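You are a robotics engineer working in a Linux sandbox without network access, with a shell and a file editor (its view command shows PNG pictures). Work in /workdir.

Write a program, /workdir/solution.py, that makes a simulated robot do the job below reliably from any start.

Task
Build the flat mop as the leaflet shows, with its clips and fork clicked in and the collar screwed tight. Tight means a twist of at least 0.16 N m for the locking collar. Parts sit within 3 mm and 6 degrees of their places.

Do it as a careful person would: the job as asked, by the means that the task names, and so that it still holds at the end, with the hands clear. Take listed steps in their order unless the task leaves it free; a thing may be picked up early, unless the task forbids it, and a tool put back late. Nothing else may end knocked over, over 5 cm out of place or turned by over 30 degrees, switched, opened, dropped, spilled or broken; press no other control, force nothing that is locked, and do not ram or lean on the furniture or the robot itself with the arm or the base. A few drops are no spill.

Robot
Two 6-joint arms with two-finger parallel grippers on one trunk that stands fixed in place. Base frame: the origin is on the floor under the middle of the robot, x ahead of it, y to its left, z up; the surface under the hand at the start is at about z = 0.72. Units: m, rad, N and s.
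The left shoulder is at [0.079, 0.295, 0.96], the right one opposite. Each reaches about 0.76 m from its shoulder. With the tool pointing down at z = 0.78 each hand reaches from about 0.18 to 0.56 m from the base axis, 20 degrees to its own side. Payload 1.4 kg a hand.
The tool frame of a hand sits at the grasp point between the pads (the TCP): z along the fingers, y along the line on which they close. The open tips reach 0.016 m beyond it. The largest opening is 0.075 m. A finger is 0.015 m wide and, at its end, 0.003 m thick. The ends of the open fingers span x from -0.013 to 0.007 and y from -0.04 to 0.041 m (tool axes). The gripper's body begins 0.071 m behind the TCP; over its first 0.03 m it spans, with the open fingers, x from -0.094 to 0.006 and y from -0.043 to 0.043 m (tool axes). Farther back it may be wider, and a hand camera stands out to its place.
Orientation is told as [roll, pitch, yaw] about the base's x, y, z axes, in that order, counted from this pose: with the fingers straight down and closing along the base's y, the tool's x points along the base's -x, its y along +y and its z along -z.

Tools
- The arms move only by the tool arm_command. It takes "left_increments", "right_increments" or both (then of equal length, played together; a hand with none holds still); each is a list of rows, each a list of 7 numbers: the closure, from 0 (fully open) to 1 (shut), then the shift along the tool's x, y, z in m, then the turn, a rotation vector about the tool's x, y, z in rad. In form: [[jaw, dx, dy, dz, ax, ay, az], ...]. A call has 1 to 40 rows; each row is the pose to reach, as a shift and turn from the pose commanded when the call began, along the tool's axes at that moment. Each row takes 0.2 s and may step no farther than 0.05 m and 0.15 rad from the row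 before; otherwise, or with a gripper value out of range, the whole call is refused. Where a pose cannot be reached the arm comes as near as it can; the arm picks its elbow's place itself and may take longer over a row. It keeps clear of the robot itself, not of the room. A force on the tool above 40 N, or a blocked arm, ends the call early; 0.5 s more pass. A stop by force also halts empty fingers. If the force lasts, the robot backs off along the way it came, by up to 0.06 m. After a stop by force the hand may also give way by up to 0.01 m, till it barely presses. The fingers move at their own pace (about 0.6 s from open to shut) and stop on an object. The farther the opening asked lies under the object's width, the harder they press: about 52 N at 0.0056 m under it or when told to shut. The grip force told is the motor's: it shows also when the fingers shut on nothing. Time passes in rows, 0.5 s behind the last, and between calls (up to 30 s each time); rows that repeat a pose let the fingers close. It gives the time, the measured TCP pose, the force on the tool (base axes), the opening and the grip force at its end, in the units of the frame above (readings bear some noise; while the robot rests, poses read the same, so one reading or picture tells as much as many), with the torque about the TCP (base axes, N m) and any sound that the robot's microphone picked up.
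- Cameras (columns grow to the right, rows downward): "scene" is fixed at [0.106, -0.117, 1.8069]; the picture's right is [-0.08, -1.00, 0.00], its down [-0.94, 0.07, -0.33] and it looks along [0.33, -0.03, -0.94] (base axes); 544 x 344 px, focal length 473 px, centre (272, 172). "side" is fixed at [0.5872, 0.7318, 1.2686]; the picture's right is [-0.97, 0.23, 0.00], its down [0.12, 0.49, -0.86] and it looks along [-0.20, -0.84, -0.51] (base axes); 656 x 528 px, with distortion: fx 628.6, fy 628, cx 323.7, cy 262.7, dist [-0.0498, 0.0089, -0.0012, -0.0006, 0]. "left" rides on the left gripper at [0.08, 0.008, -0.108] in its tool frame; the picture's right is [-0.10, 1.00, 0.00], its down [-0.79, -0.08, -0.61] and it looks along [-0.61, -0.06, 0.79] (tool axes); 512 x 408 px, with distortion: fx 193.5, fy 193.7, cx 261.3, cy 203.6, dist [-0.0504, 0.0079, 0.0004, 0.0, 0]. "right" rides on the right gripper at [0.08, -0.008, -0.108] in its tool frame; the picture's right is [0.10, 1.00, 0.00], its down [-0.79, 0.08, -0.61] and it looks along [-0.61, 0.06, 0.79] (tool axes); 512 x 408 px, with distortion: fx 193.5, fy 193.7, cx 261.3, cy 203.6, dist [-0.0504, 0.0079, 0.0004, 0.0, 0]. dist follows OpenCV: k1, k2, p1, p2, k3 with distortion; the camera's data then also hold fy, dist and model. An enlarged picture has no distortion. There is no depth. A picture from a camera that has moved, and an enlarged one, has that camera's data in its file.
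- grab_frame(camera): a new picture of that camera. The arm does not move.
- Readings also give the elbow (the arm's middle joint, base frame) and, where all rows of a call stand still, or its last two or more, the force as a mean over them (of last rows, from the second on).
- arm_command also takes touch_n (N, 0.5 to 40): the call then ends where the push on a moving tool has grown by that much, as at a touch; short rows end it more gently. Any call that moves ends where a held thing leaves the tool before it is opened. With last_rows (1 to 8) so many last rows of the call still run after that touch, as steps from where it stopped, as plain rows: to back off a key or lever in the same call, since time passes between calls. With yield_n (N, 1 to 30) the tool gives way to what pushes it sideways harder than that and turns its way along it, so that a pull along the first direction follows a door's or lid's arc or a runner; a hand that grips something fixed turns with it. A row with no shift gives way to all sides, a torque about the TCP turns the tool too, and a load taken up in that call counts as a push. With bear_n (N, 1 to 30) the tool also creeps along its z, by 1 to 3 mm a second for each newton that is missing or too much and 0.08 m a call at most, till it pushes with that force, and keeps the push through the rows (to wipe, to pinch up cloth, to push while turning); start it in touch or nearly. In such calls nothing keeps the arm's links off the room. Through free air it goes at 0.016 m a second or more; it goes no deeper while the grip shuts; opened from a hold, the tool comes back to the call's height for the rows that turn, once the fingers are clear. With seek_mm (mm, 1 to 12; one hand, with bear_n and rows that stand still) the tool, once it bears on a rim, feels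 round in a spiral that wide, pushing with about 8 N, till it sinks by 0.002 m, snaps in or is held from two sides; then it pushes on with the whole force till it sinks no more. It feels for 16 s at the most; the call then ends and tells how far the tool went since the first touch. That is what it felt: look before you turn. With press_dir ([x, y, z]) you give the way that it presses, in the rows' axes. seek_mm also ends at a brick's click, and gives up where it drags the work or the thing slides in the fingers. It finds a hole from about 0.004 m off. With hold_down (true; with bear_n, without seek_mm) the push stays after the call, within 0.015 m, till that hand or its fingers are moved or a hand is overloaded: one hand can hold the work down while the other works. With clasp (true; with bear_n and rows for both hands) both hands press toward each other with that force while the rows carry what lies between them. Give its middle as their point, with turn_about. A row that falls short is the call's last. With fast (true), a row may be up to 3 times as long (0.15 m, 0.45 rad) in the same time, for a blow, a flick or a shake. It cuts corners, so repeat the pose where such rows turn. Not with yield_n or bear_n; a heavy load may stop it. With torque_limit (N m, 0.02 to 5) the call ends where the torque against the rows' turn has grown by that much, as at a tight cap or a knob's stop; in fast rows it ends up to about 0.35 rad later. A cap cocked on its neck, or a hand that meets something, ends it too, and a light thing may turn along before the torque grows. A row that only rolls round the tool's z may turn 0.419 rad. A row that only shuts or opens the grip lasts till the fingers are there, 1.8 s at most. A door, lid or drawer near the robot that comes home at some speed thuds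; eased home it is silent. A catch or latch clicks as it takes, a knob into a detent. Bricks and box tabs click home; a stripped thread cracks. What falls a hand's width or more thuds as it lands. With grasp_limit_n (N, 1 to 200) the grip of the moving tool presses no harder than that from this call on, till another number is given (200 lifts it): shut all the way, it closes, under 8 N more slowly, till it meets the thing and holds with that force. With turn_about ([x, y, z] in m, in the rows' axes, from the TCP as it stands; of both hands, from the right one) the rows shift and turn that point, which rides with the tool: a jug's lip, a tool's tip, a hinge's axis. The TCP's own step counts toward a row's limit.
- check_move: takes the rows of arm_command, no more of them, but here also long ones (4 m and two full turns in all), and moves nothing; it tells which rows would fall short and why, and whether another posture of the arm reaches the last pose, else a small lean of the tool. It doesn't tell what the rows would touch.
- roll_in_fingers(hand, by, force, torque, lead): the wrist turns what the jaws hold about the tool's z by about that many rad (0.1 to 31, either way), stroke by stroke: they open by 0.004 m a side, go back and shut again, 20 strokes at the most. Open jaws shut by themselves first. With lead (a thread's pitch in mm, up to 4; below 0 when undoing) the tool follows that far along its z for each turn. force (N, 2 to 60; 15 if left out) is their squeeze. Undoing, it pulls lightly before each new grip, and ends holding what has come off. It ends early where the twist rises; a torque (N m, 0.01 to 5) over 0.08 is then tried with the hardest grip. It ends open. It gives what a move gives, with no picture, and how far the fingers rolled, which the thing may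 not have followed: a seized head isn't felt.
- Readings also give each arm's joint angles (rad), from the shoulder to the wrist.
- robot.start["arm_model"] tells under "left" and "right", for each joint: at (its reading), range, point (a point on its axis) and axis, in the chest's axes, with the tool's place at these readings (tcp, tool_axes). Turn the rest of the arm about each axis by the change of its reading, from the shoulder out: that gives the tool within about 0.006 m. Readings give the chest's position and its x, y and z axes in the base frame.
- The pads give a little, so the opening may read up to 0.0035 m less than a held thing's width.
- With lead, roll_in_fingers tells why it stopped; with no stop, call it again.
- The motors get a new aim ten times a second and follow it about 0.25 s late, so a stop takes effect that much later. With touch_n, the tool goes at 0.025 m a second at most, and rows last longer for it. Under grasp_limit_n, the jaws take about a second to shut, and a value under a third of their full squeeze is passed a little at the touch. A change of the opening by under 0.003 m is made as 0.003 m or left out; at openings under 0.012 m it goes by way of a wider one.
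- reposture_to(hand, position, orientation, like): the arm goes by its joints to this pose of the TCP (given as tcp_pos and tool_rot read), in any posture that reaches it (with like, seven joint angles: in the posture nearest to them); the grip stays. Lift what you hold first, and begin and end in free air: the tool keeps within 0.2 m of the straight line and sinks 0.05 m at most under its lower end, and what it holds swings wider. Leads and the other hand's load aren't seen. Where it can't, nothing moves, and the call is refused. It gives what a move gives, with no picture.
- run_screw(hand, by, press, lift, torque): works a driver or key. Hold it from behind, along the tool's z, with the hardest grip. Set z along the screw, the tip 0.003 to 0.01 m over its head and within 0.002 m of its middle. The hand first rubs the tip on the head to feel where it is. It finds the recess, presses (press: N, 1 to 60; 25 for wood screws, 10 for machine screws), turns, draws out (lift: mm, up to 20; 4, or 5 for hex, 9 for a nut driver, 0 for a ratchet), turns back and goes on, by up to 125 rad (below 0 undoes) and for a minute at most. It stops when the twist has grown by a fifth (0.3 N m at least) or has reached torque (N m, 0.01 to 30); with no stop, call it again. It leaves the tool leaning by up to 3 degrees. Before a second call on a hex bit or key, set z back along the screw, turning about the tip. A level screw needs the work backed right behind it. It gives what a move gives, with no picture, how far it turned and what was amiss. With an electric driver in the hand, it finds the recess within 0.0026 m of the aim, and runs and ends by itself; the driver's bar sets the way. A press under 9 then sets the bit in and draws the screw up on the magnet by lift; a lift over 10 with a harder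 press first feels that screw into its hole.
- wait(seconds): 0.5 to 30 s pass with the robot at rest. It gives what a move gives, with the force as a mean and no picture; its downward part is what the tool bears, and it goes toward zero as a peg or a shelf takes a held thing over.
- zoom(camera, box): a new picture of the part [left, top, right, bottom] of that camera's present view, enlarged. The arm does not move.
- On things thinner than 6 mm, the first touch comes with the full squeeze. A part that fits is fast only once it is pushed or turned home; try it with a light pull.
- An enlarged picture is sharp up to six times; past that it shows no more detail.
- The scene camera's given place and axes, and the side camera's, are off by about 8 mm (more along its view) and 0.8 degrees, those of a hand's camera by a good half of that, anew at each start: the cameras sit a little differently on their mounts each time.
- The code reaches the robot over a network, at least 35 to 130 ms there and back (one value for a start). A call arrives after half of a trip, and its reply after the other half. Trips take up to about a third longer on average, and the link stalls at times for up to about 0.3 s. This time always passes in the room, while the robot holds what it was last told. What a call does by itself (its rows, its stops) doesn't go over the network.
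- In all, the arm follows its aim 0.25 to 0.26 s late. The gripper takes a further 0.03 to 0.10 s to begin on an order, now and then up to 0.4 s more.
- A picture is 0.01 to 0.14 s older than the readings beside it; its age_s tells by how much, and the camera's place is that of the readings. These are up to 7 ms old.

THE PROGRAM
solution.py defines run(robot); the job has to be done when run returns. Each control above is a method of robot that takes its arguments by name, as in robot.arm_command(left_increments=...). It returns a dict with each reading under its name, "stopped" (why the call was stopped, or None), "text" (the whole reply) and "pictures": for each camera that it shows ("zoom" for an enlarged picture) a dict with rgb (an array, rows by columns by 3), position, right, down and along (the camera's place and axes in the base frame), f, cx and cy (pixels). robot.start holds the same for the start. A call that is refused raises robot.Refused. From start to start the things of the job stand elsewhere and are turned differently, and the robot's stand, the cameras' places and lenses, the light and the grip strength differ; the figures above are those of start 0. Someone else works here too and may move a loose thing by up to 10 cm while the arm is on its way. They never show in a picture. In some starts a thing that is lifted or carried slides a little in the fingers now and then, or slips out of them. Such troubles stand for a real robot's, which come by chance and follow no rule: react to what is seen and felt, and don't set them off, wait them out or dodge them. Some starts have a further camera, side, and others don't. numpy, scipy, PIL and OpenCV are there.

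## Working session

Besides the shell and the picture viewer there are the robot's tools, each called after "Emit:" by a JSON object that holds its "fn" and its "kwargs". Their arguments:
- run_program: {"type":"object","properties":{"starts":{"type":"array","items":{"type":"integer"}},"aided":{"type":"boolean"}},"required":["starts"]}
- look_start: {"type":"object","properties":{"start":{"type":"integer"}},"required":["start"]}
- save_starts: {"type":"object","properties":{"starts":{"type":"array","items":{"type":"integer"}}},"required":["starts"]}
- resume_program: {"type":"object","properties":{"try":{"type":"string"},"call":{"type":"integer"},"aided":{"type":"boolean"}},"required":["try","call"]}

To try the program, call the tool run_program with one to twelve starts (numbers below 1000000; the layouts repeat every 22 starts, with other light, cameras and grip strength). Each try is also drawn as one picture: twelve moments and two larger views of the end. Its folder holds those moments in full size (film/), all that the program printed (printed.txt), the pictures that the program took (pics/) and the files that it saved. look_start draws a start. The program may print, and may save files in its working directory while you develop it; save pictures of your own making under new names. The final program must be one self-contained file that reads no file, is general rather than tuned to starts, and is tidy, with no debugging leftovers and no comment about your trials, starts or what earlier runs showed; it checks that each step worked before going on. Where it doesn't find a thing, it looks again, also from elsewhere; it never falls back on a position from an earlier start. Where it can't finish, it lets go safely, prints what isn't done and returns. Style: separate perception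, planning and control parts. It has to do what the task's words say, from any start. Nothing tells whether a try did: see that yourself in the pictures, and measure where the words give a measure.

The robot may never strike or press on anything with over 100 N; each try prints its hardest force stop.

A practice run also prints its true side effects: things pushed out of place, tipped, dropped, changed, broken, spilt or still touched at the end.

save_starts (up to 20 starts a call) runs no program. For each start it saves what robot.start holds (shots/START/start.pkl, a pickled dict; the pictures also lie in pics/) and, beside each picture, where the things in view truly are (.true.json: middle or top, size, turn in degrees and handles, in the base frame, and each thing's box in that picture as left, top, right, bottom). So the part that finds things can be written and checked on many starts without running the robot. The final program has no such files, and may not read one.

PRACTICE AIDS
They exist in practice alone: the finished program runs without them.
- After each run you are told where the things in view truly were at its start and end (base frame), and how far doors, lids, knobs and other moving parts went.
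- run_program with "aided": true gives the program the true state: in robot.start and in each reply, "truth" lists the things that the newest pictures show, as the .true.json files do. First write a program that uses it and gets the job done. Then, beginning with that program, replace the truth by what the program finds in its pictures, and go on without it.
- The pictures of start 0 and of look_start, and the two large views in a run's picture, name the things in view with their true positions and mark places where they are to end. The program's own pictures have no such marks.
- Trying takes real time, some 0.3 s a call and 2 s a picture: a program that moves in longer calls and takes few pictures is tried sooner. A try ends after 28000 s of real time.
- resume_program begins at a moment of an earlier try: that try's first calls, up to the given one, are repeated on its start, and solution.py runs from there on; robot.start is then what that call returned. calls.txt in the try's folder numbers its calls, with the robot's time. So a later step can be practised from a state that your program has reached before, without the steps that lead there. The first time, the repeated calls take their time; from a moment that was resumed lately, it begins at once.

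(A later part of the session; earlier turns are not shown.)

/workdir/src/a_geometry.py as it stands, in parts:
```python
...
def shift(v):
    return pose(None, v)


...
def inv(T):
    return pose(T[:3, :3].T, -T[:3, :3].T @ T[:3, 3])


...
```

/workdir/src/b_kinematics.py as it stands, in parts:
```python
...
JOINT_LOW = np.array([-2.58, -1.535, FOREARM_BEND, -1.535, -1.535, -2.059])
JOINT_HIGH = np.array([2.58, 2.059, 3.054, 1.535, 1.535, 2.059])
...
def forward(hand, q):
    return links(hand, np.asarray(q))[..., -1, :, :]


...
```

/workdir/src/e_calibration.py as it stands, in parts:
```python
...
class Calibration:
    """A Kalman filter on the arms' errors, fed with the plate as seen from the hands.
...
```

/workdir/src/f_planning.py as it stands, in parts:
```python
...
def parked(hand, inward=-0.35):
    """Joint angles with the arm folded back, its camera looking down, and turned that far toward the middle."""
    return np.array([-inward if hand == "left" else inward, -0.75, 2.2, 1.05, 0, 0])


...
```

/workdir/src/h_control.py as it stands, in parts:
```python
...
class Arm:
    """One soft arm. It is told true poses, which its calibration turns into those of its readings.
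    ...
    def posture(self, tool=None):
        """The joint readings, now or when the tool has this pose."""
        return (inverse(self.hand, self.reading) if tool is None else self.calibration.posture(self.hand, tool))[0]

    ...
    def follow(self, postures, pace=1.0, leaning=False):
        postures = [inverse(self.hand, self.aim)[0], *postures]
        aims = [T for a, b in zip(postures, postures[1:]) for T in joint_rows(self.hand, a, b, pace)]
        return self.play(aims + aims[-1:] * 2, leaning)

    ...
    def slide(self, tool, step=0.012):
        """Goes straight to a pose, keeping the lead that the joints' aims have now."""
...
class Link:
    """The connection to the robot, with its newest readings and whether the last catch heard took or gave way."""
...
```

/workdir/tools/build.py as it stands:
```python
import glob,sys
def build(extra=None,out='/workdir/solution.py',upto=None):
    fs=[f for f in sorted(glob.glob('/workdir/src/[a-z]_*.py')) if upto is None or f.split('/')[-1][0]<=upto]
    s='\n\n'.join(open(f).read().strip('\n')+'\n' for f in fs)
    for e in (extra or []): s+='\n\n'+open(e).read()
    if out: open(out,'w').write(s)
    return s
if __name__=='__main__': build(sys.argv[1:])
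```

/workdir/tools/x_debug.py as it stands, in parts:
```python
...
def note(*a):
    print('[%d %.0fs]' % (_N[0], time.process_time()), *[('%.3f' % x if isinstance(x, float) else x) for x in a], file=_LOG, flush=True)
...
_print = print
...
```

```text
truly, at the end (base frame, m): mop plate middle [0.327, -0.037, 0.729], turned 84.0 degrees; handle socket middle [0.327, -0.037, 0.783], turned -99.0 degrees; pivot pin middle [0.329, -0.026, 0.762], turned 83.0 degrees; handle tube middle [0.327, -0.037, 0.888], turned 111.0 degrees; cloth clip middle [0.294, -0.129, 0.739], turned 55.0 degrees; cloth clip middle [0.315, 0.06, 0.739], turned 51.0 degrees; cloth clip middle [0.361, 0.055, 0.739], turned -80.0 degrees; cloth clip middle [0.34, -0.134, 0.739], turned -119.0 degrees; swivel fork middle [0.327, -0.037, 0.751], turned 84.0 degrees; locking collar middle [0.327, -0.037, 0.817], turned 23.0 degrees; brown card box right lid wing middle [0.432, 0.371, 0.721], turned to 0.0 degrees (shut 90.0, open 0.0); brown card box right back ear middle [0.422, 0.478, 0.721], turned to 0.0 degrees (shut 90.0, open 0.0); brown card box right side middle [0.422, 0.587, 0.721], turned to 0.0 degrees (shut 90.0, open 0.0); brown card box lid middle [0.533, 0.374, 0.721], turned to 0.0 degrees (shut 90.0, open 0.0); brown card box lid flap middle [0.533, 0.275, 0.721], turned to 0.0 degrees (shut 90.0, open 0.0); handle stand middle [0.569, -0.392, 0.745], turned -75.0 degrees
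truly, parts that move: brown card box lid flap turns from 90 (shut) to 0 (open) degrees: 0 at the start, 0 to 0 on the way, 0 at the end; brown card box right lid wing turns from 90 (shut) to 0 (open) degrees: 0 at the start, 0 to 0 on the way, 0 at the end; brown card box lid turns from 90 (shut) to 0 (open) degrees: 0 at the start, 0 to 0 on the way, 0 at the end; brown card box right back ear turns from 90 (shut) to 0 (open) degrees: 0 at the start, 0 to 0 on the way, 0 at the end; brown card box right side turns from 90 (shut) to 0 (open) degrees: 0 at the start, 0 to 0 on the way, 0 at the end; brown card box back wall turns from 90 (shut) to 0 (open) degrees: -0 at the start, -0 to -0 on the way, -0 at the end; brown card box left lid wing turns from 90 (shut) to 0 (open) degrees: 0 at the start, 0 to 0 on the way, 0 at the end
The clip has clicked in.
The clip has clicked in.
The clip has clicked in.
The clip has clicked in.
The fork has clicked in.
The socket is on.
The pin is on.
The tube is on.
The collar is on.
The collar has taken a twist of 0.23 N m.
Done.

start 203: the program ran to its end; ended at 1449 s after 874 calls; force stops 0; side effects: none; picture: runs/103_start203/film.png
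truly, at the start (base frame, m): mop plate middle [0.41, -0.107, 0.729], turned -168.0 degrees; handle socket middle [0.645, -0.304, 0.759], turned -56.0 degrees; pivot pin middle [0.613, -0.089, 0.728], turned -143.0 degrees; handle tube middle [0.481, -0.281, 0.834], turned -56.0 degrees; cloth clip middle [0.5, 0.135, 0.73], turned -147.0 degrees; cloth clip middle [0.541, 0.057, 0.73], turned 12.0 degrees; cloth clip middle [0.621, 0.057, 0.73], turned -107.0 degrees; cloth clip middle [0.575, 0.197, 0.73], turned -5.0 degrees; swivel fork middle [0.367, 0.061, 0.736], turned 71.0 degrees; locking collar middle [0.305, -0.239, 0.733], turned -25.0 degrees; handle stand middle [0.481, -0.281, 0.745], turned -56.0 degrees; brown card box lid flap middle [0.533, 0.375, 0.721], turned to 0.0 degrees (shut 90.0, open 0.0); brown card box right lid wing middle [0.432, 0.471, 0.721], turned to 0.0 degrees (shut 90.0, open 0.0)
truly, at the end (base frame, m): mop plate middle [0.406, -0.107, 0.729], turned -168.0 degrees; handle socket middle [0.406, -0.107, 0.783], turned 9.0 degrees; pivot pin middle [0.417, -0.105, 0.762], turned 12.0 degrees; handle tube middle [0.405, -0.107, 0.888], turned 166.0 degrees; cloth clip middle [0.503, -0.111, 0.739], turned -92.0 degrees; cloth clip middle [0.308, -0.104, 0.739], turned -163.0 degrees; cloth clip middle [0.494, -0.065, 0.739], turned -148.0 degrees; cloth clip middle [0.317, -0.149, 0.739], turned -43.0 degrees; swivel fork middle [0.406, -0.107, 0.751], turned 12.0 degrees; locking collar middle [0.406, -0.107, 0.817], turned -135.0 degrees; brown card box right lid wing middle [0.432, 0.471, 0.721], turned to 0.0 degrees (shut 90.0, open 0.0); handle stand middle [0.48, -0.281, 0.745], turned -56.0 degrees; brown card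 box right back ear middle [0.422, 0.578, 0.721], turned to 0.0 degrees (shut 90.0, open 0.0); brown card box lid flap middle [0.533, 0.375, 0.721], turned to 0.0 degrees (shut 90.0, open 0.0); brown card box lid middle [0.533, 0.474, 0.721], turned to 0.0 degrees (shut 90.0, open 0.0)
truly, parts that move: brown card box lid flap turns from 90 (shut) to 0 (open) degrees: 0 at the start, 0 to 0 on the way, 0 at the end; brown card box right lid wing turns from 90 (shut) to 0 (open) degrees: 0 at the start, 0 to 0 on the way, 0 at the end; brown card box right back ear turns from 90 (shut) to 0 (open) degrees: 0 at the start, 0 to 0 on the way, 0 at the end; brown card box lid turns from 90 (shut) to 0 (open) degrees: 0 at the start, 0 to 0 on the way, 0 at the end; brown card box left lid wing turns from 90 (shut) to 0 (open) degrees: 0 at the start, 0 to 0 on the way, 0 at the end; brown card box back wall turns from 90 (shut) to 0 (open) degrees: -0 at the start, -0 to -0 on the way, -0 at the end
The clip has clicked in.
The clip has clicked in.
The clip has clicked in.
The clip has clicked in.
The fork has clicked in.
The socket is on.
The pin is on.
The tube is on.
The collar is on.
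The collar has taken a twist of 0.22 N m.
Done.

start 204: the program ran to its end; ended at 1458 s after 920 calls; force stops 0; side effects: none; picture: runs/103_start204/film.png
truly, at the start (base frame, m): mop plate middle [0.381, -0.115, 0.729], turned 94.0 degrees; handle socket middle [0.628, -0.184, 0.759], turned 112.0 degrees; pivot pin middle [0.631, -0.264, 0.728], turned 134.0 degrees; handle tube middle [0.573, -0.366, 0.834], turned -100.0 degrees; cloth clip middle [0.566, 0.207, 0.73], turned 59.0 degrees; cloth clip middle [0.406, 0.22, 0.73], turned -93.0 degrees; cloth clip middle [0.542, 0.095, 0.73], turned 176.0 degrees; cloth clip middle [0.479, -0.163, 0.73], turned -109.0 degrees; swivel fork middle [0.373, 0.114, 0.736], turned 57.0 degrees; locking collar middle [0.404, -0.406, 0.733], turned 50.0 degrees; handle stand middle [0.573, -0.366, 0.745], turned -100.0 degrees; brown card box right lid wing middle [0.432, 0.371, 0.721], turned to 0.0 degrees (shut 90.0, open 0.0); brown card box lid flap middle [0.533, 0.275, 0.721], turned to 0.0 degrees (shut 90.0, open 0.0); brown card box lid middle [0.533, 0.374, 0.721], turned to 0.0 degrees (shut 90.0, open 0.0); brown card box right back ear middle [0.422, 0.478, 0.721], turned to 0.0 degrees (shut 90.0, open 0.0)
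truly, at the end (base frame, m): mop plate middle [0.376, -0.111, 0.729], turned 91.0 degrees; handle socket middle [0.376, -0.111, 0.783], turned 89.0 degrees; pivot pin middle [0.377, -0.122, 0.762], turned -88.0 degrees; handle tube middle [0.377, -0.111, 0.888], turned -77.0 degrees; cloth clip middle [0.401, -0.206, 0.739], turned 69.0 degrees; cloth clip middle [0.355, -0.207, 0.739], turned -85.0 degrees; cloth clip middle [0.352, -0.017, 0.739], turned -60.0 degrees; cloth clip middle [0.398, -0.016, 0.739], turned -57.0 degrees; swivel fork middle [0.376, -0.111, 0.751], turned 92.0 degrees; locking collar middle [0.376, -0.111, 0.817], turned -31.0 degrees; brown card box right lid wing middle [0.432, 0.371, 0.721], turned to 0.0 degrees (shut 90.0, open 0.0); brown card box right back ear middle [0.422, 0.478, 0.721], turned to 0.0 degrees (shut 90.0, open 0.0); brown card box right side middle [0.422, 0.587, 0.721], turned to 0.0 degrees (shut 90.0, open 0.0); brown card box lid middle [0.533, 0.374, 0.721], turned to 0.0 degrees (shut 90.0, open 0.0); brown card box lid flap middle [0.533, 0.275, 0.721], turned to 0.0 degrees (shut 90.0, open 0.0); brown card box back wall middle [0.533, 0.478, 0.721], turned to -0.0 degrees (shut 90.0, open 0.0)
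truly, parts that move: brown card box right lid wing turns from 90 (shut) to 0 (open) degrees: 0 at the start, 0 to 0 on the way, 0 at the end; brown card box lid flap turns from 90 (shut) to 0 (open) degrees: 0 at the start, 0 to 0 on the way, 0 at the end; brown card box lid turns from 90 (shut) to 0 (open) degrees: 0 at the start, 0 to 0 on the way, 0 at the end; brown card box right back ear turns from 90 (shut) to 0 (open) degrees: 0 at the start, 0 to 0 on the way, 0 at the end; brown card box right side turns from 90 (shut) to 0 (open) degrees: 0 at the start, 0 to 0 on the way, 0 at the end; brown card box back wall turns from 90 (shut) to 0 (open) degrees: -0 at the start, -0 to -0 on the way, -0 at the end; brown card box left lid wing turns from 90 (shut) to 0 (open) degrees: 0 at the start, 0 to 0 on the way, 0 at the end; brown card box left back ear turns from 90 (shut) to 0 (open) degrees: 0 at the start, 0 to 0 on the way, 0 at the end
The clip has clicked in.
The clip has clicked in.
The clip has clicked in.
Trouble: something holds up the left hand.
The clip has clicked in.
The fork has clicked in.
Trouble: the socket is not where it was.
The socket is on.
The pin is on.
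The tube is on.
The collar is on.
The collar has taken a twist of 0.22 N m.
Done.
```

```bash
cd /workdir; awk '$1>=880' runs/103_start200/calls.txt | cut -c1-200 | head -120 | tr '\n' ';'; ls runs/103_start200; cat src/k_screw.py
```

```text
880 1432.3 s zoom;881 1434.7 s arm_command;882 1436.9 s arm_command;883 1439.0 s arm_command;884 1441.2 s arm_command;885 1443.4 s arm_command;886 1444.4 s arm_command;887 1446.5 s arm_command;888 1447.9 s arm_command;889 1449.3 s arm_command;890 1450.6 s arm_command;891 1452.0 s arm_command;892 1453.4 s arm_command;893 1454.7 s arm_command;894 1456.1 s arm_command;895 1457.5 s arm_command;896 1458.9 s arm_command;897 1460.2 s arm_command;898 1461.6 s arm_command;899 1463.0 s arm_command;900 1464.3 s arm_command;901 1465.7 s arm_command;902 1467.1 s arm_command;903 1468.9 s arm_command;904 1469.8 s arm_command;905 1474.6 s arm_command;906 1474.7 s zoom;907 1477.0 s arm_command;908 1479.2 s arm_command;909 1480.4 s arm_command;910 1482.6 s arm_command;911 1484.0 s arm_command;912 1485.3 s arm_command;913 1486.7 s arm_command;914 1488.1 s arm_command;915 1489.5 s arm_command;916 1490.8 s arm_command;917 1492.2 s arm_command;918 1493.6 s arm_command;919 1494.9 s arm_command;920 1496.3 s arm_command;921 1497.7 s arm_command;922 1499.0 s arm_command;923 1500.4 s arm_command;924 1501.8 s arm_command;925 1503.2 s arm_command;926 1504.5 s arm_command;927 1505.9 s arm_command;928 1507.5 s arm_command;929 1508.8 s arm_command;930 1513.6 s arm_command;931 1513.7 s zoom;932 1516.1 s arm_command;933 1518.2 s arm_command;934 1519.7 s arm_command;935 1521.9 s arm_command;936 1523.2 s arm_command;937 1524.6 s arm_command;938 1526.0 s arm_command;939 1527.3 s arm_command;940 1529.3 s arm_command;941 1530.7 s arm_command;942 1532.4 s arm_command;943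 1535.0 s arm_command;944 1539.1 s arm_command;945 1539.9 s arm_command;946 1540.7 s arm_command;947 1541.5 s arm_command;948 1542.3 s arm_command;949 1543.1 s arm_command;950 1543.9 s arm_command;951 1544.6 s arm_command;952 1545.6 s arm_command;953 1546.4 s arm_command;954 1547.2 s arm_command;955 1548.0 s arm_command;956 1548.7 s arm_command;957 1549.5 s arm_command;958 1550.3 s arm_command;959 1551.1 s arm_command;960 1551.9 s arm_command;961 1552.6 s arm_command;962 1553.4 s arm_command;963 1554.2 s arm_command;964 1555.0 s arm_command;965 1555.8 s arm_command;966 1556.6 s arm_command;967 1557.4 s arm_command;968 1558.2 s arm_command;969 1559.0 s arm_command;970 1559.8 s arm_command;971 1560.5 s arm_command;972 1561.3 s arm_command;973 1562.1 s arm_command;974 1562.9 s arm_command;975 1563.7 s arm_command;976 1564.5 s arm_command;977 1565.2 s arm_command;978 1566.0 s arm_command;979 1566.8 s arm_command;980 1567.6 s arm_command;981 1568.4 s arm_command;982 1569.2 s arm_command;983 1570.0 s arm_command;984 1570.7 s arm_command;985 1571.5 s arm_command;986 1572.3 s arm_command;987 1573.1 s arm_command;calls.txt
film
film.png
pics
printed.txt
solution.py
# =============================================================================
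# Control: screwing the collar tight
# =============================================================================

SCREW_PRESS, MOST_TURNS = 5.0, 6
USUAL_FRICTION, TWIST_RISING, TWIST_ENOUGH, TWIST_AIM = 0.1, 0.09, 0.185, 0.215


class Screwing:
    """Strokes of one hand round the tube. The first is made in the air, to learn what the aims must lead by.

    The torque read during the free strokes is the joints' friction; what comes on top of it is the collar's twist.
    """

    def __init__(self, worker):
        self.worker, self.world = worker, worker.world
        self.collar = COLLAR_SEAT @ shift(5 * MM * Z)
        hand, self.orbit = plan_orbit(self.world, self.world.plate @ self.collar)
        self.arm, self.leads, self.friction = worker.arms[hand], [], []
        self.approach = None

    def sight(self):
        """The tool's poses along the stroke, after a look at the plate."""
        self.world.calibration.loosen_plate(2 * MM)
        return sight_plate(self.worker.cameras, self.world, self.arm.hand, 0.01) @ self.collar @ self.orbit

    def rehearse(self):
        arm, tools = self.arm, self.world.plate @ self.collar @ self.orbit
        self.worker.park(other_hand(arm.hand))
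        arm.open_to(COLLAR_WIDTH + FINGER_GAP + 8 * MM)
        self.worker.go(arm.hand, tools[0] @ shift(-0.04 * Z))
        tools = self.sight()
        arm.slide(tools[0], 0.006)
        self.approach = Approach(arm, tools[0], tools[1, :3, 3] - tools[0, :3, 3])
        self.approach.settle(tools[0], 1 * MM)
        self.leads = [self.approach.leads[-1]]
        for tool in tools[1:]:
            aim = arm.posture(tool) + np.mean(self.leads[-2:], axis=0)
            arm.play([forward(arm.hand, aim)] * 3)
            self.leads.append(aim - arm.posture())
        sight_plate(self.worker.cameras, self.world, arm.hand, 0.01)
        self.turn_back(tools)

    def turn_back(self, tools):
        self.arm.follow([self.arm.posture(tool) for tool in (*tools[::-4], tools[0])])

    def stroke(self):
        """Grips the collar, turns it as far as the hand can and lets it go; gives its twist if it has got tight."""
        arm, link, tools = self.arm, self.worker.link, self.sight()
        self.approach.settle(tools[0], 0.8 * MM)
        centre, marks = apply(tools[0], PADS), np.arange(len(tools))
        aims = np.array([q + lead + give(arm.hand, q, centre, -SCREW_PRESS * Z)
                         for q, lead in zip(map(arm.posture, tools), self.leads)])
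        friction = np.mean(self.friction or [np.full(len(marks), USUAL_FRICTION)], axis=0)
        friction = np.convolve(np.pad(friction, 2, "edge"), np.ones(5) / 5, "valid")
        torques, twists, at = [], [0.0], 0.0
        try:
            arm.open_to(0)
            if abs(arm.width + 1.5 * MM - COLLAR_WIDTH) > 3 * MM:
                raise Trouble("the fingers missed the collar")
            self.refasten()
            arm.follow([aims[0]], 0.3, leaning=True)
            latched = link.latched
            while at < marks[-1] - 0.01 and np.mean(twists[-3:]) < TWIST_AIM and link.latched >= latched:
                at = min(at + (1 / 3 if max(twists[-2:]) > TWIST_RISING or at < 0.9 else 1), marks[-1])
                aim = forward(arm.hand, [np.interp(at, marks, column) for column in aims.T])
                through = arm.play([aim] * 4, leaning=True)
                arm.lead = self.leads[round(at)]
                lever = np.cross(arm.tool[:3, 3] - centre, arm.read("wrist_force"))
                torques.append((at, arm.read("torque")[2] + lever[2]))
                twists.append(torques[-1][1] - np.interp(at, marks, friction))
                _turned(self, at, torques[-1][1], twists[-1], centre)
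                if not through:
                    break
            twist = max(twists[-3:]) if link.latched < latched else np.mean(twists[-3:])
            self.refasten()
        finally:
            arm.relax()
            arm.open_to(COLLAR_WIDTH + FINGER_GAP)
        if not self.friction or max(np.convolve(twists, np.ones(3) / 3)) < TWIST_RISING:
            self.friction.append(np.interp(marks, *np.transpose(torques)))
        self.turn_back(tools[:int(at) + 1])
        return twist if twist >= TWIST_ENOUGH else None

    def refasten(self):
        """If the fork has been heard to come loose, presses it back in through the gripped collar."""
        if not self.worker.link.latched:
            self.arm.relax()
            self.worker.bear(self.arm, PADS, (8, 14, 18, 22))

    def run(self):
        """Turns the collar till it is tight."""
        self.rehearse()
        try:
            for _ in range(int(MOST_TURNS * 60 / (len(self.orbit) - 1)) + 1):
                twist = self.stroke()
                if twist:
                    print(f"The collar has taken a twist of {twist:.2f} N m.")
                    return
            raise Trouble("the collar does not get tight")
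        finally:
            self.arm.slide(self.arm.tool @ shift(-0.045 * Z), 0.006)
```

View /workdir/runs/103_start200/film.png

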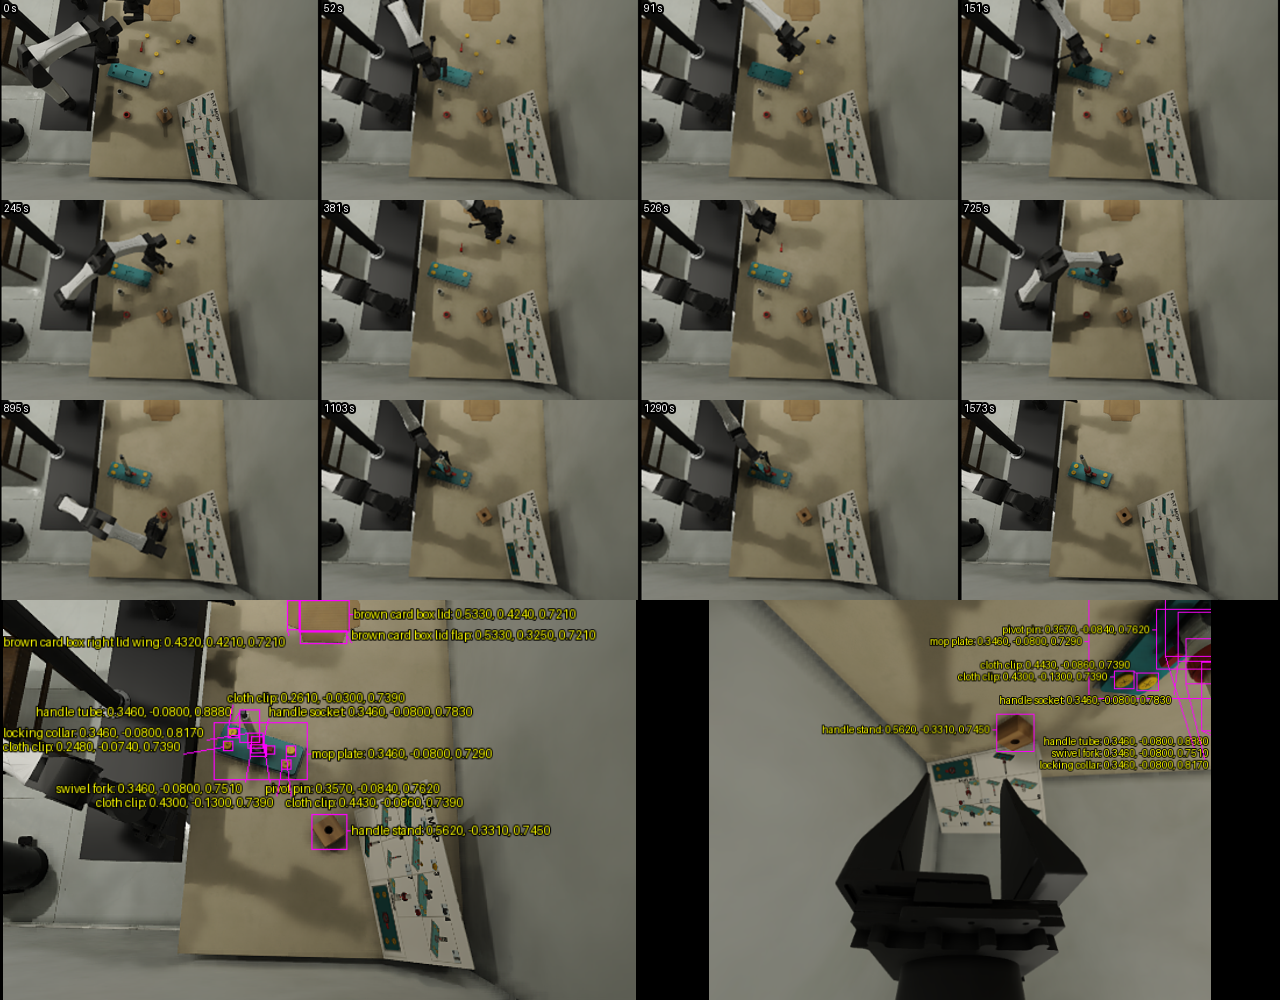

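```bash
cd /workdir; cat src/b_kinematics.py; cat > tools/x_full.py <<'E'
@guarded
def run(robot):
    _print(robot.start['text'][-1500:])
    link = Link(robot); a = Arm(link, 'left', Calibration())
    _print('joints', link.readings['left_joint angles'] if 'left_joint angles' in link.readings else [k for k in link.readings], 'ik', a.posture(), 'parked', parked('left'))
    _print(JOINT_LOW, JOINT_HIGH)
    for k in range(2):
        ok = a.follow([parked('left')])
        _print(ok, link.readings['text'][:700], a.posture())
E
python tools/build.py tools/x_debug.py tools/x_full.py
```

```text
# =============================================================================
# The arms' kinematics
# =============================================================================

HANDS = ("left", "right")
ARM_BASE = {"left": np.array([0.06, 0.3, 0.96]), "right": np.array([0.06, -0.3, 0.96])}
TOOL_DOWN = np.diag([-1.0, 1.0, -1.0])
SHOULDER_OUT, UPPER_ARM, FOREARM, FOREARM_BEND = 0.02, 0.264, 0.25224, 0.24017
WRIST_LINK = 0.074
WRIST_IN_TOOL = np.array([-0.044, 0.0, -0.1663])
JOINT_AXES = np.array([Z, Y, Y, Y, X, Z])
JOINT_STIFFNESS = np.array([80.0, 80, 80, 12, 12, 12])
JOINT_LOW = np.array([-2.58, -1.535, FOREARM_BEND, -1.535, -1.535, -2.059])
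JOINT_HIGH = np.array([2.58, 2.059, 3.054, 1.535, 1.535, 2.059])


def links(hand, q):
    """The frames (..., 7, 4, 4) behind each of the six joints and at the tool, for angles (..., 6)."""
    offsets = (ARM_BASE[hand], SHOULDER_OUT * X, UPPER_ARM * Z, FOREARM * rot(-Y * FOREARM_BEND)[:, 2],
               WRIST_LINK * Z, 0 * Z)
    frames = [np.eye(4)]
    for k, (offset, axis) in enumerate(zip(offsets, JOINT_AXES)):
        frames.append(frames[-1] @ transforms(spins(axis, q[..., k]), offset))
    return np.stack(frames[1:] + [frames[-1] @ shift(-WRIST_IN_TOOL)], axis=-3)


def forward(hand, q):
    return links(hand, np.asarray(q))[..., -1, :, :]


def give(hand, q, point, force):
    """By how much the joints' aims must lead them for the hand to exert this force at a point."""
    frames = links(hand, q)[:6]
    axes = (frames[:, :3, :3] @ JOINT_AXES[..., None])[..., 0]
    return (axes * np.cross(point - frames[:, :3, 3], force)).sum(axis=1) / JOINT_STIFFNESS


def inverse(hand, T):
    """Elbow-up joint angles for poses (..., 4, 4), and the spare reach."""
    R = T[..., :3, :3]
    wrist = T[..., :3, 3] + R @ WRIST_IN_TOOL - ARM_BASE[hand]
    q0 = np.arctan2(wrist[..., 1], wrist[..., 0])
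    out = np.stack([np.cos(q0), np.sin(q0), 0 * q0], axis=-1)
    side = np.stack([-np.sin(q0), np.cos(q0), 0 * q0], axis=-1)
    lateral = np.einsum("...i,...ij->...j", side, R)
    pitch = wrap(np.arctan2((out * R[..., 2]).sum(-1), R[..., 2, 2]) - 2.4) + 2.4
    r = np.hypot(wrist[..., 0], wrist[..., 1]) - SHOULDER_OUT - WRIST_LINK * np.sin(pitch)
    h = wrist[..., 2] - WRIST_LINK * np.cos(pitch)
    span = np.hypot(r, h)
    bend = np.arccos(np.clip((span**2 - UPPER_ARM**2 - FOREARM**2) / (2 * UPPER_ARM * FOREARM), -1, 1))
    q1 = np.arctan2(r, h) - np.arctan2(FOREARM * np.sin(bend), UPPER_ARM + FOREARM * np.cos(bend))
    q2 = bend + FOREARM_BEND
    q = np.stack([q0, q1, q2, pitch - q1 - q2, -np.arcsin(np.clip(lateral[..., 2], -1, 1)),
                  np.arctan2(lateral[..., 0], lateral[..., 1])], axis=-1)
    return q, np.minimum(UPPER_ARM + FOREARM - span, span - 0.095)
```

Emit:
{"fn": "resume_program", "kwargs": {"try": "103_start200", "call": 944}}

```text
start 200: the program ran to its end; ended at 1541 s after 2 calls; force stops 0; side effects: none; picture: runs/104_start200/film.png
truly, at the start (base frame, m): mop plate middle [0.344, -0.077, 0.729], turned 164.0 degrees; handle socket middle [0.305, -0.205, 0.759], turned -100.0 degrees; pivot pin middle [0.41, 0.112, 0.728], turned -94.0 degrees; handle tube middle [0.563, -0.331, 0.834], turned -55.0 degrees; cloth clip middle [0.443, 0.187, 0.73], turned 107.0 degrees; cloth clip middle [0.54, -0.062, 0.73], turned -99.0 degrees; cloth clip middle [0.506, 0.059, 0.73], turned -36.0 degrees; cloth clip middle [0.643, 0.147, 0.73], turned -79.0 degrees; swivel fork middle [0.727, 0.165, 0.736], turned 65.0 degrees; locking collar middle [0.342, -0.33, 0.733], turned -22.0 degrees; brown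 card box lid flap middle [0.533, 0.325, 0.721], turned to 0.0 degrees (shut 90.0, open 0.0); brown card box right lid wing middle [0.432, 0.421, 0.721], turned to 0.0 degrees (shut 90.0, open 0.0); brown card box lid middle [0.533, 0.424, 0.721], turned to 0.0 degrees (shut 90.0, open 0.0); brown card box right back ear middle [0.422, 0.528, 0.721], turned to 0.0 degrees (shut 90.0, open 0.0); brown card box left lid wing middle [0.634, 0.421, 0.721], turned to 0.0 degrees (shut 90.0, open 0.0)
truly, at the end (base frame, m): mop plate middle [0.346, -0.08, 0.729], turned 163.0 degrees; handle socket middle [0.346, -0.08, 0.783], turned -20.0 degrees; pivot pin middle [0.357, -0.084, 0.762], turned -17.0 degrees; handle tube middle [0.346, -0.08, 0.888], turned -21.0 degrees; cloth clip middle [0.248, -0.074, 0.739], turned 12.0 degrees; cloth clip middle [0.443, -0.086, 0.739], turned -120.0 degrees; cloth clip middle [0.261, -0.03, 0.739], turned 126.0 degrees; cloth clip middle [0.43, -0.13, 0.739], turned -85.0 degrees; swivel fork middle [0.346, -0.08, 0.751], turned -17.0 degrees; locking collar middle [0.346, -0.08, 0.817], turned 132.0 degrees; brown card box right lid wing middle [0.432, 0.421, 0.721], turned to 0.0 degrees (shut 90.0, open 0.0); brown card box lid flap middle [0.533, 0.325, 0.721], turned to 0.0 degrees (shut 90.0, open 0.0); brown card box right back ear middle [0.422, 0.528, 0.721], turned to 0.0 degrees (shut 90.0, open 0.0); brown card box lid middle [0.533, 0.424, 0.721], turned to 0.0 degrees (shut 90.0, open 0.0); brown card box back wall middle [0.533, 0.528, 0.721], turned to -0.0 degrees (shut 90.0, open 0.0); handle stand middle [0.562, -0.331, 0.745], turned -55.0 degrees
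truly, parts that move: brown card box lid flap turns from 90 (shut) to 0 (open) degrees: 0 at the start, 0 to 0 on the way, 0 at the end; brown card box right lid wing turns from 90 (shut) to 0 (open) degrees: 0 at the start, 0 to 0 on the way, 0 at the end; brown card box lid turns from 90 (shut) to 0 (open) degrees: 0 at the start, 0 to 0 on the way, 0 at the end; brown card box right back ear turns from 90 (shut) to 0 (open) degrees: 0 at the start, 0 to 0 on the way, 0 at the end; brown card box left lid wing turns from 90 (shut) to 0 (open) degrees: 0 at the start, 0 to 0 on the way, 0 at the end; brown card box back wall turns from 90 (shut) to 0 (open) degrees: -0 at the start, -0 to -0 on the way, -0 at the end; brown card box left back ear turns from 90 (shut) to 0 (open) degrees: 0 at the start, 0 to 0 on the way, 0 at the end
_torque: [0.0, 0.05, 0.06]
left_gripper_width: 0.0585
left_gripper_force: 0.0
left_joint angles: [0.127, -0.932, 0.0, 2.67, 0.447, 1.614, 0.112]
left_elbow: [-0.1302, 0.3241, 1.1181]
left hand out of reach, approached as far as the arm can: row 13 (row 13: the arm would meet the robot's body; short by 0.009 m and 0.035 rad)
right_tcp_pos: [0.2282, -0.3595, 1.0159]
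right_tool_rot: [0.021, -0.607, -0.445]
right_wrist_force: [0.7, 0.2, 0.3]
right_torque: [0.01, -0.07, -0.02]
right_gripper_width: 0.0543
right_gripper_force: 0.0
right_joint angles: [-0.319, -0.75, 0.0, 2.217, 1.07, 1.62, 0.103]
right_elbow: [-0.0923, -0.2499, 1.1529]
left joints allow a turn about the tool's z of: [2.269, -2.094]
chest position: [-0.0, 0.0, 0.96]
chest axes: [[1.0, 0.0, 0.0], [0.0, 1.0, 0.0], [0.0, 0.0, 1.0]]
joints [0.127, -0.932, 0.0, 2.67, 0.447, 1.614, 0.112] ik [-0.13 -0.93  2.67  0.45 -0.05 -0.11] parked [ 0.35 -0.75  2.2   1.05  0.    0.  ]
[-2.58 -1.53  0.24 -1.53 -1.53 -2.06] [2.58 2.06 3.05 1.53 1.53 2.06]
False time: 1539.9
left_tcp_pos: [0.2894, 0.2735, 0.9615]
left_tool_rot: [-0.111, -0.953, 0.065]
left_wrist_force: [-1.0, -1.4, -0.2]
left_torque: [-0.02, -0.03, 0.02]
left_gripper_width: 0.0585
left_gripper_force: 0.1
left_joint angles: [0.127, -0.93, 0.0, 2.67, 0.447, 1.616, 0.112]
left_elbow: [-0.1302, 0.3241, 1.1181]
left hand out of reach, approached as far as the arm can: row 1 (row 1: the arm would meet the robot's body; short by 0.014 m and 0.052 rad)
right_tcp_pos: [0.2282, -0.3595, 1.0159]
right_tool_rot: [0.021, -0.607, -0.445]
right_wrist_force: [0.3, -0.2, -0.6]
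right_torque: [0.0, 0.02, 0.02]
right_gripper_width: 0.0543
right_gripper_force: 0.1
right_joint angles: [-0.321, -0.75, 0.0 [-0.13 -0.93  2.67  0.45 -0.05 -0.11]
False time: 1540.7
left_tcp_pos: [0.2895, 0.2736, 0.9615]
left_tool_rot: [-0.111, -0.953, 0.065]
left_wrist_force: [-0.6, -0.4, -0.8]
left_torque: [-0.06, 0.0, 0.03]
left_gripper_width: 0.0585
left_gripper_force: 0.1
left_joint angles: [0.127, -0.93, 0.0, 2.67, 0.447, 1.616, 0.112]
left_elbow: [-0.1302, 0.3241, 1.1181]
left hand out of reach, approached as far as the arm can: row 1 (row 1: the arm would meet the robot's body; short by 0.011 m and 0.052 rad)
right_tcp_pos: [0.2282, -0.3595, 1.0159]
right_tool_rot: [0.021, -0.607, -0.445]
right_wrist_force: [-0.9, 0.6, 0.0]
right_torque: [0.0, 0.0, -0.02]
right_gripper_width: 0.0543
right_gripper_force: 0.0
right_joint angles: [-0.321, -0.75, 0.0, 2 [-0.13 -0.93  2.67  0.45 -0.05 -0.11]
```

```bash
cd /workdir; cat > tools/x_full.py <<'E'
@guarded
def run(robot):
    link = Link(robot); a = Arm(link, 'left', Calibration())
    def check(aims):
        steps = inv(a.aim) @ np.array(aims)
        rows = np.c_[np.full(len(steps), a.closure), steps[:, :3, 3], Rotation.from_matrix(steps[:, :3, :3]).as_rotvec()]
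        try: return robot.check_move(left_increments=rows.tolist())['text']
        except robot.Refused as e: return 'REFUSED ' + str(e)
    for name, v in (('out', X), ('up', Z), ('down', -Z), ('left', Y), ('right', -Y), ('in', -X)):
        note(name, check([shift(v * d) @ a.aim for d in (0.01, 0.03)])[:300])
    a.slide(shift(0.04 * X) @ a.tool); note('slid', a.posture(), a.guessed)
    a.aim = a.reading
    a.follow([parked('left')]); note('parked', a.posture())
    rng = np.random.default_rng(0); out = []
    for k in range(330):
        q0 = a.posture()
        q = np.array([rng.uniform(-1.3, 0.8), rng.uniform(-1.45, 0.3), rng.uniform(2.1, 3.0), rng.uniform(-0.6, 1.5), rng.uniform(-1.2, 1.2), rng.uniform(-1.6, 1.6)])
        qs = np.linspace(q0, q, 25)[1:]
        aims = forward('left', qs)
        keep = Rotation.from_matrix((inv(a.aim) @ aims)[:, :3, :3]).magnitude() < 2.8
        n = np.argmin(np.r_[keep, False])
        t = check(aims[:n]); out.append((qs[:n], t))
        if k < 4: note(t[:600])
    pickle.dump(out, open('checks.pkl', 'wb'))
E
python tools/build.py tools/x_debug.py tools/x_full.py
```

```text
(no output)
```

Emit:
{"fn": "resume_program", "kwargs": {"try": "103_start200", "call": 944}}

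```text
start 200: the program ran to its end; ended at 1567 s after 338 calls; force stops 0; side effects: none; picture: runs/105_start200/film.png
truly, at the start (base frame, m): mop plate middle [0.344, -0.077, 0.729], turned 164.0 degrees; handle socket middle [0.305, -0.205, 0.759], turned -100.0 degrees; pivot pin middle [0.41, 0.112, 0.728], turned -94.0 degrees; handle tube middle [0.563, -0.331, 0.834], turned -55.0 degrees; cloth clip middle [0.443, 0.187, 0.73], turned 107.0 degrees; cloth clip middle [0.54, -0.062, 0.73], turned -99.0 degrees; cloth clip middle [0.506, 0.059, 0.73], turned -36.0 degrees; cloth clip middle [0.643, 0.147, 0.73], turned -79.0 degrees; swivel fork middle [0.727, 0.165, 0.736], turned 65.0 degrees; locking collar middle [0.342, -0.33, 0.733], turned -22.0 degrees; brown card box lid flap middle [0.533, 0.325, 0.721], turned to 0.0 degrees (shut 90.0, open 0.0); brown card box right lid wing middle [0.432, 0.421, 0.721], turned to 0.0 degrees (shut 90.0, open 0.0); brown card box lid middle [0.533, 0.424, 0.721], turned to 0.0 degrees (shut 90.0, open 0.0); brown card box right back ear middle [0.422, 0.528, 0.721], turned to 0.0 degrees (shut 90.0, open 0.0); brown card box left lid wing middle [0.634, 0.421, 0.721], turned to 0.0 degrees (shut 90.0, open 0.0)
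truly, at the end (base frame, m): mop plate middle [0.346, -0.08, 0.729], turned 163.0 degrees; handle socket middle [0.346, -0.08, 0.783], turned -20.0 degrees; pivot pin middle [0.357, -0.084, 0.762], turned -17.0 degrees; handle tube middle [0.346, -0.08, 0.888], turned -21.0 degrees; cloth clip middle [0.248, -0.074, 0.739], turned 12.0 degrees; cloth clip middle [0.443, -0.086, 0.739], turned -120.0 degrees; cloth clip middle [0.261, -0.03, 0.739], turned 126.0 degrees; cloth clip middle [0.43, -0.13, 0.739], turned -85.0 degrees; swivel fork middle [0.346, -0.08, 0.751], turned -17.0 degrees; locking collar middle [0.346, -0.08, 0.817], turned 132.0 degrees; brown card box right lid wing middle [0.432, 0.421, 0.721], turned to 0.0 degrees (shut 90.0, open 0.0); brown card box right back ear middle [0.422, 0.528, 0.721], turned to 0.0 degrees (shut 90.0, open 0.0); brown card box lid flap middle [0.533, 0.325, 0.721], turned to 0.0 degrees (shut 90.0, open 0.0); brown card box lid middle [0.533, 0.424, 0.721], turned to 0.0 degrees (shut 90.0, open 0.0); handle stand middle [0.562, -0.331, 0.745], turned -55.0 degrees
truly, parts that move: brown card box lid flap turns from 90 (shut) to 0 (open) degrees: 0 at the start, 0 to 0 on the way, 0 at the end; brown card box right lid wing turns from 90 (shut) to 0 (open) degrees: 0 at the start, 0 to 0 on the way, 0 at the end; brown card box lid turns from 90 (shut) to 0 (open) degrees: 0 at the start, 0 to 0 on the way, 0 at the end; brown card box right back ear turns from 90 (shut) to 0 (open) degrees: 0 at the start, 0 to 0 on the way, 0 at the end; brown card box left lid wing turns from 90 (shut) to 0 (open) degrees: 0 at the start, 0 to 0 on the way, 0 at the end; brown card box back wall turns from 90 (shut) to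 0 (open) degrees: -0 at the start, -0 to -0 on the way, -0 at the end
```

```bash
cd /workdir; cut -c1-700 runs/105_start200/log.txt | head -50
```

```text
[0 1s] out every row is in reach
[0 1s] up every row is in reach
[0 1s] down left hand would fall short: row 2 (row 2: the arm would meet the robot's body; short by 0.021 m and 0.0 rad; another posture of the arm reaches the last pose)
[0 1s] left left hand would fall short: row 1, 2 (row 1: the arm would meet the robot's body; short by 0.008 m and 0.0 rad; another posture of the arm reaches the last pose)
[0 1s] right every row is in reach
[0 1s] in left hand would fall short: row 1, 2 (row 1: the arm would meet the robot's body; short by 0.01 m and 0.0 rad; no clear posture reaches the last pose from here; it does with the tool turned by [-0.297, -0.017, -0.419] rad about the base axes)
[1 1s] slid [-0.1  -0.71  2.62  0.29 -0.03 -0.1 ] False
[2 1s] parked [ 0.34 -0.75  2.2   1.05 -0.    0.  ]
[2 1s] every row is in reach
[2 1s] left hand would fall short: row 20, 21, 22, 23, 24 (row 20: the arm would meet the robot's body; short by 0.004 m and 0.052 rad; no clear posture reaches the last pose from here; it does with the tool turned by [0.419, 0.0, -0.314] rad about the base axes)
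[2 1s] every row is in reach
[2 1s] every row is in reach
[2 2s] END
```

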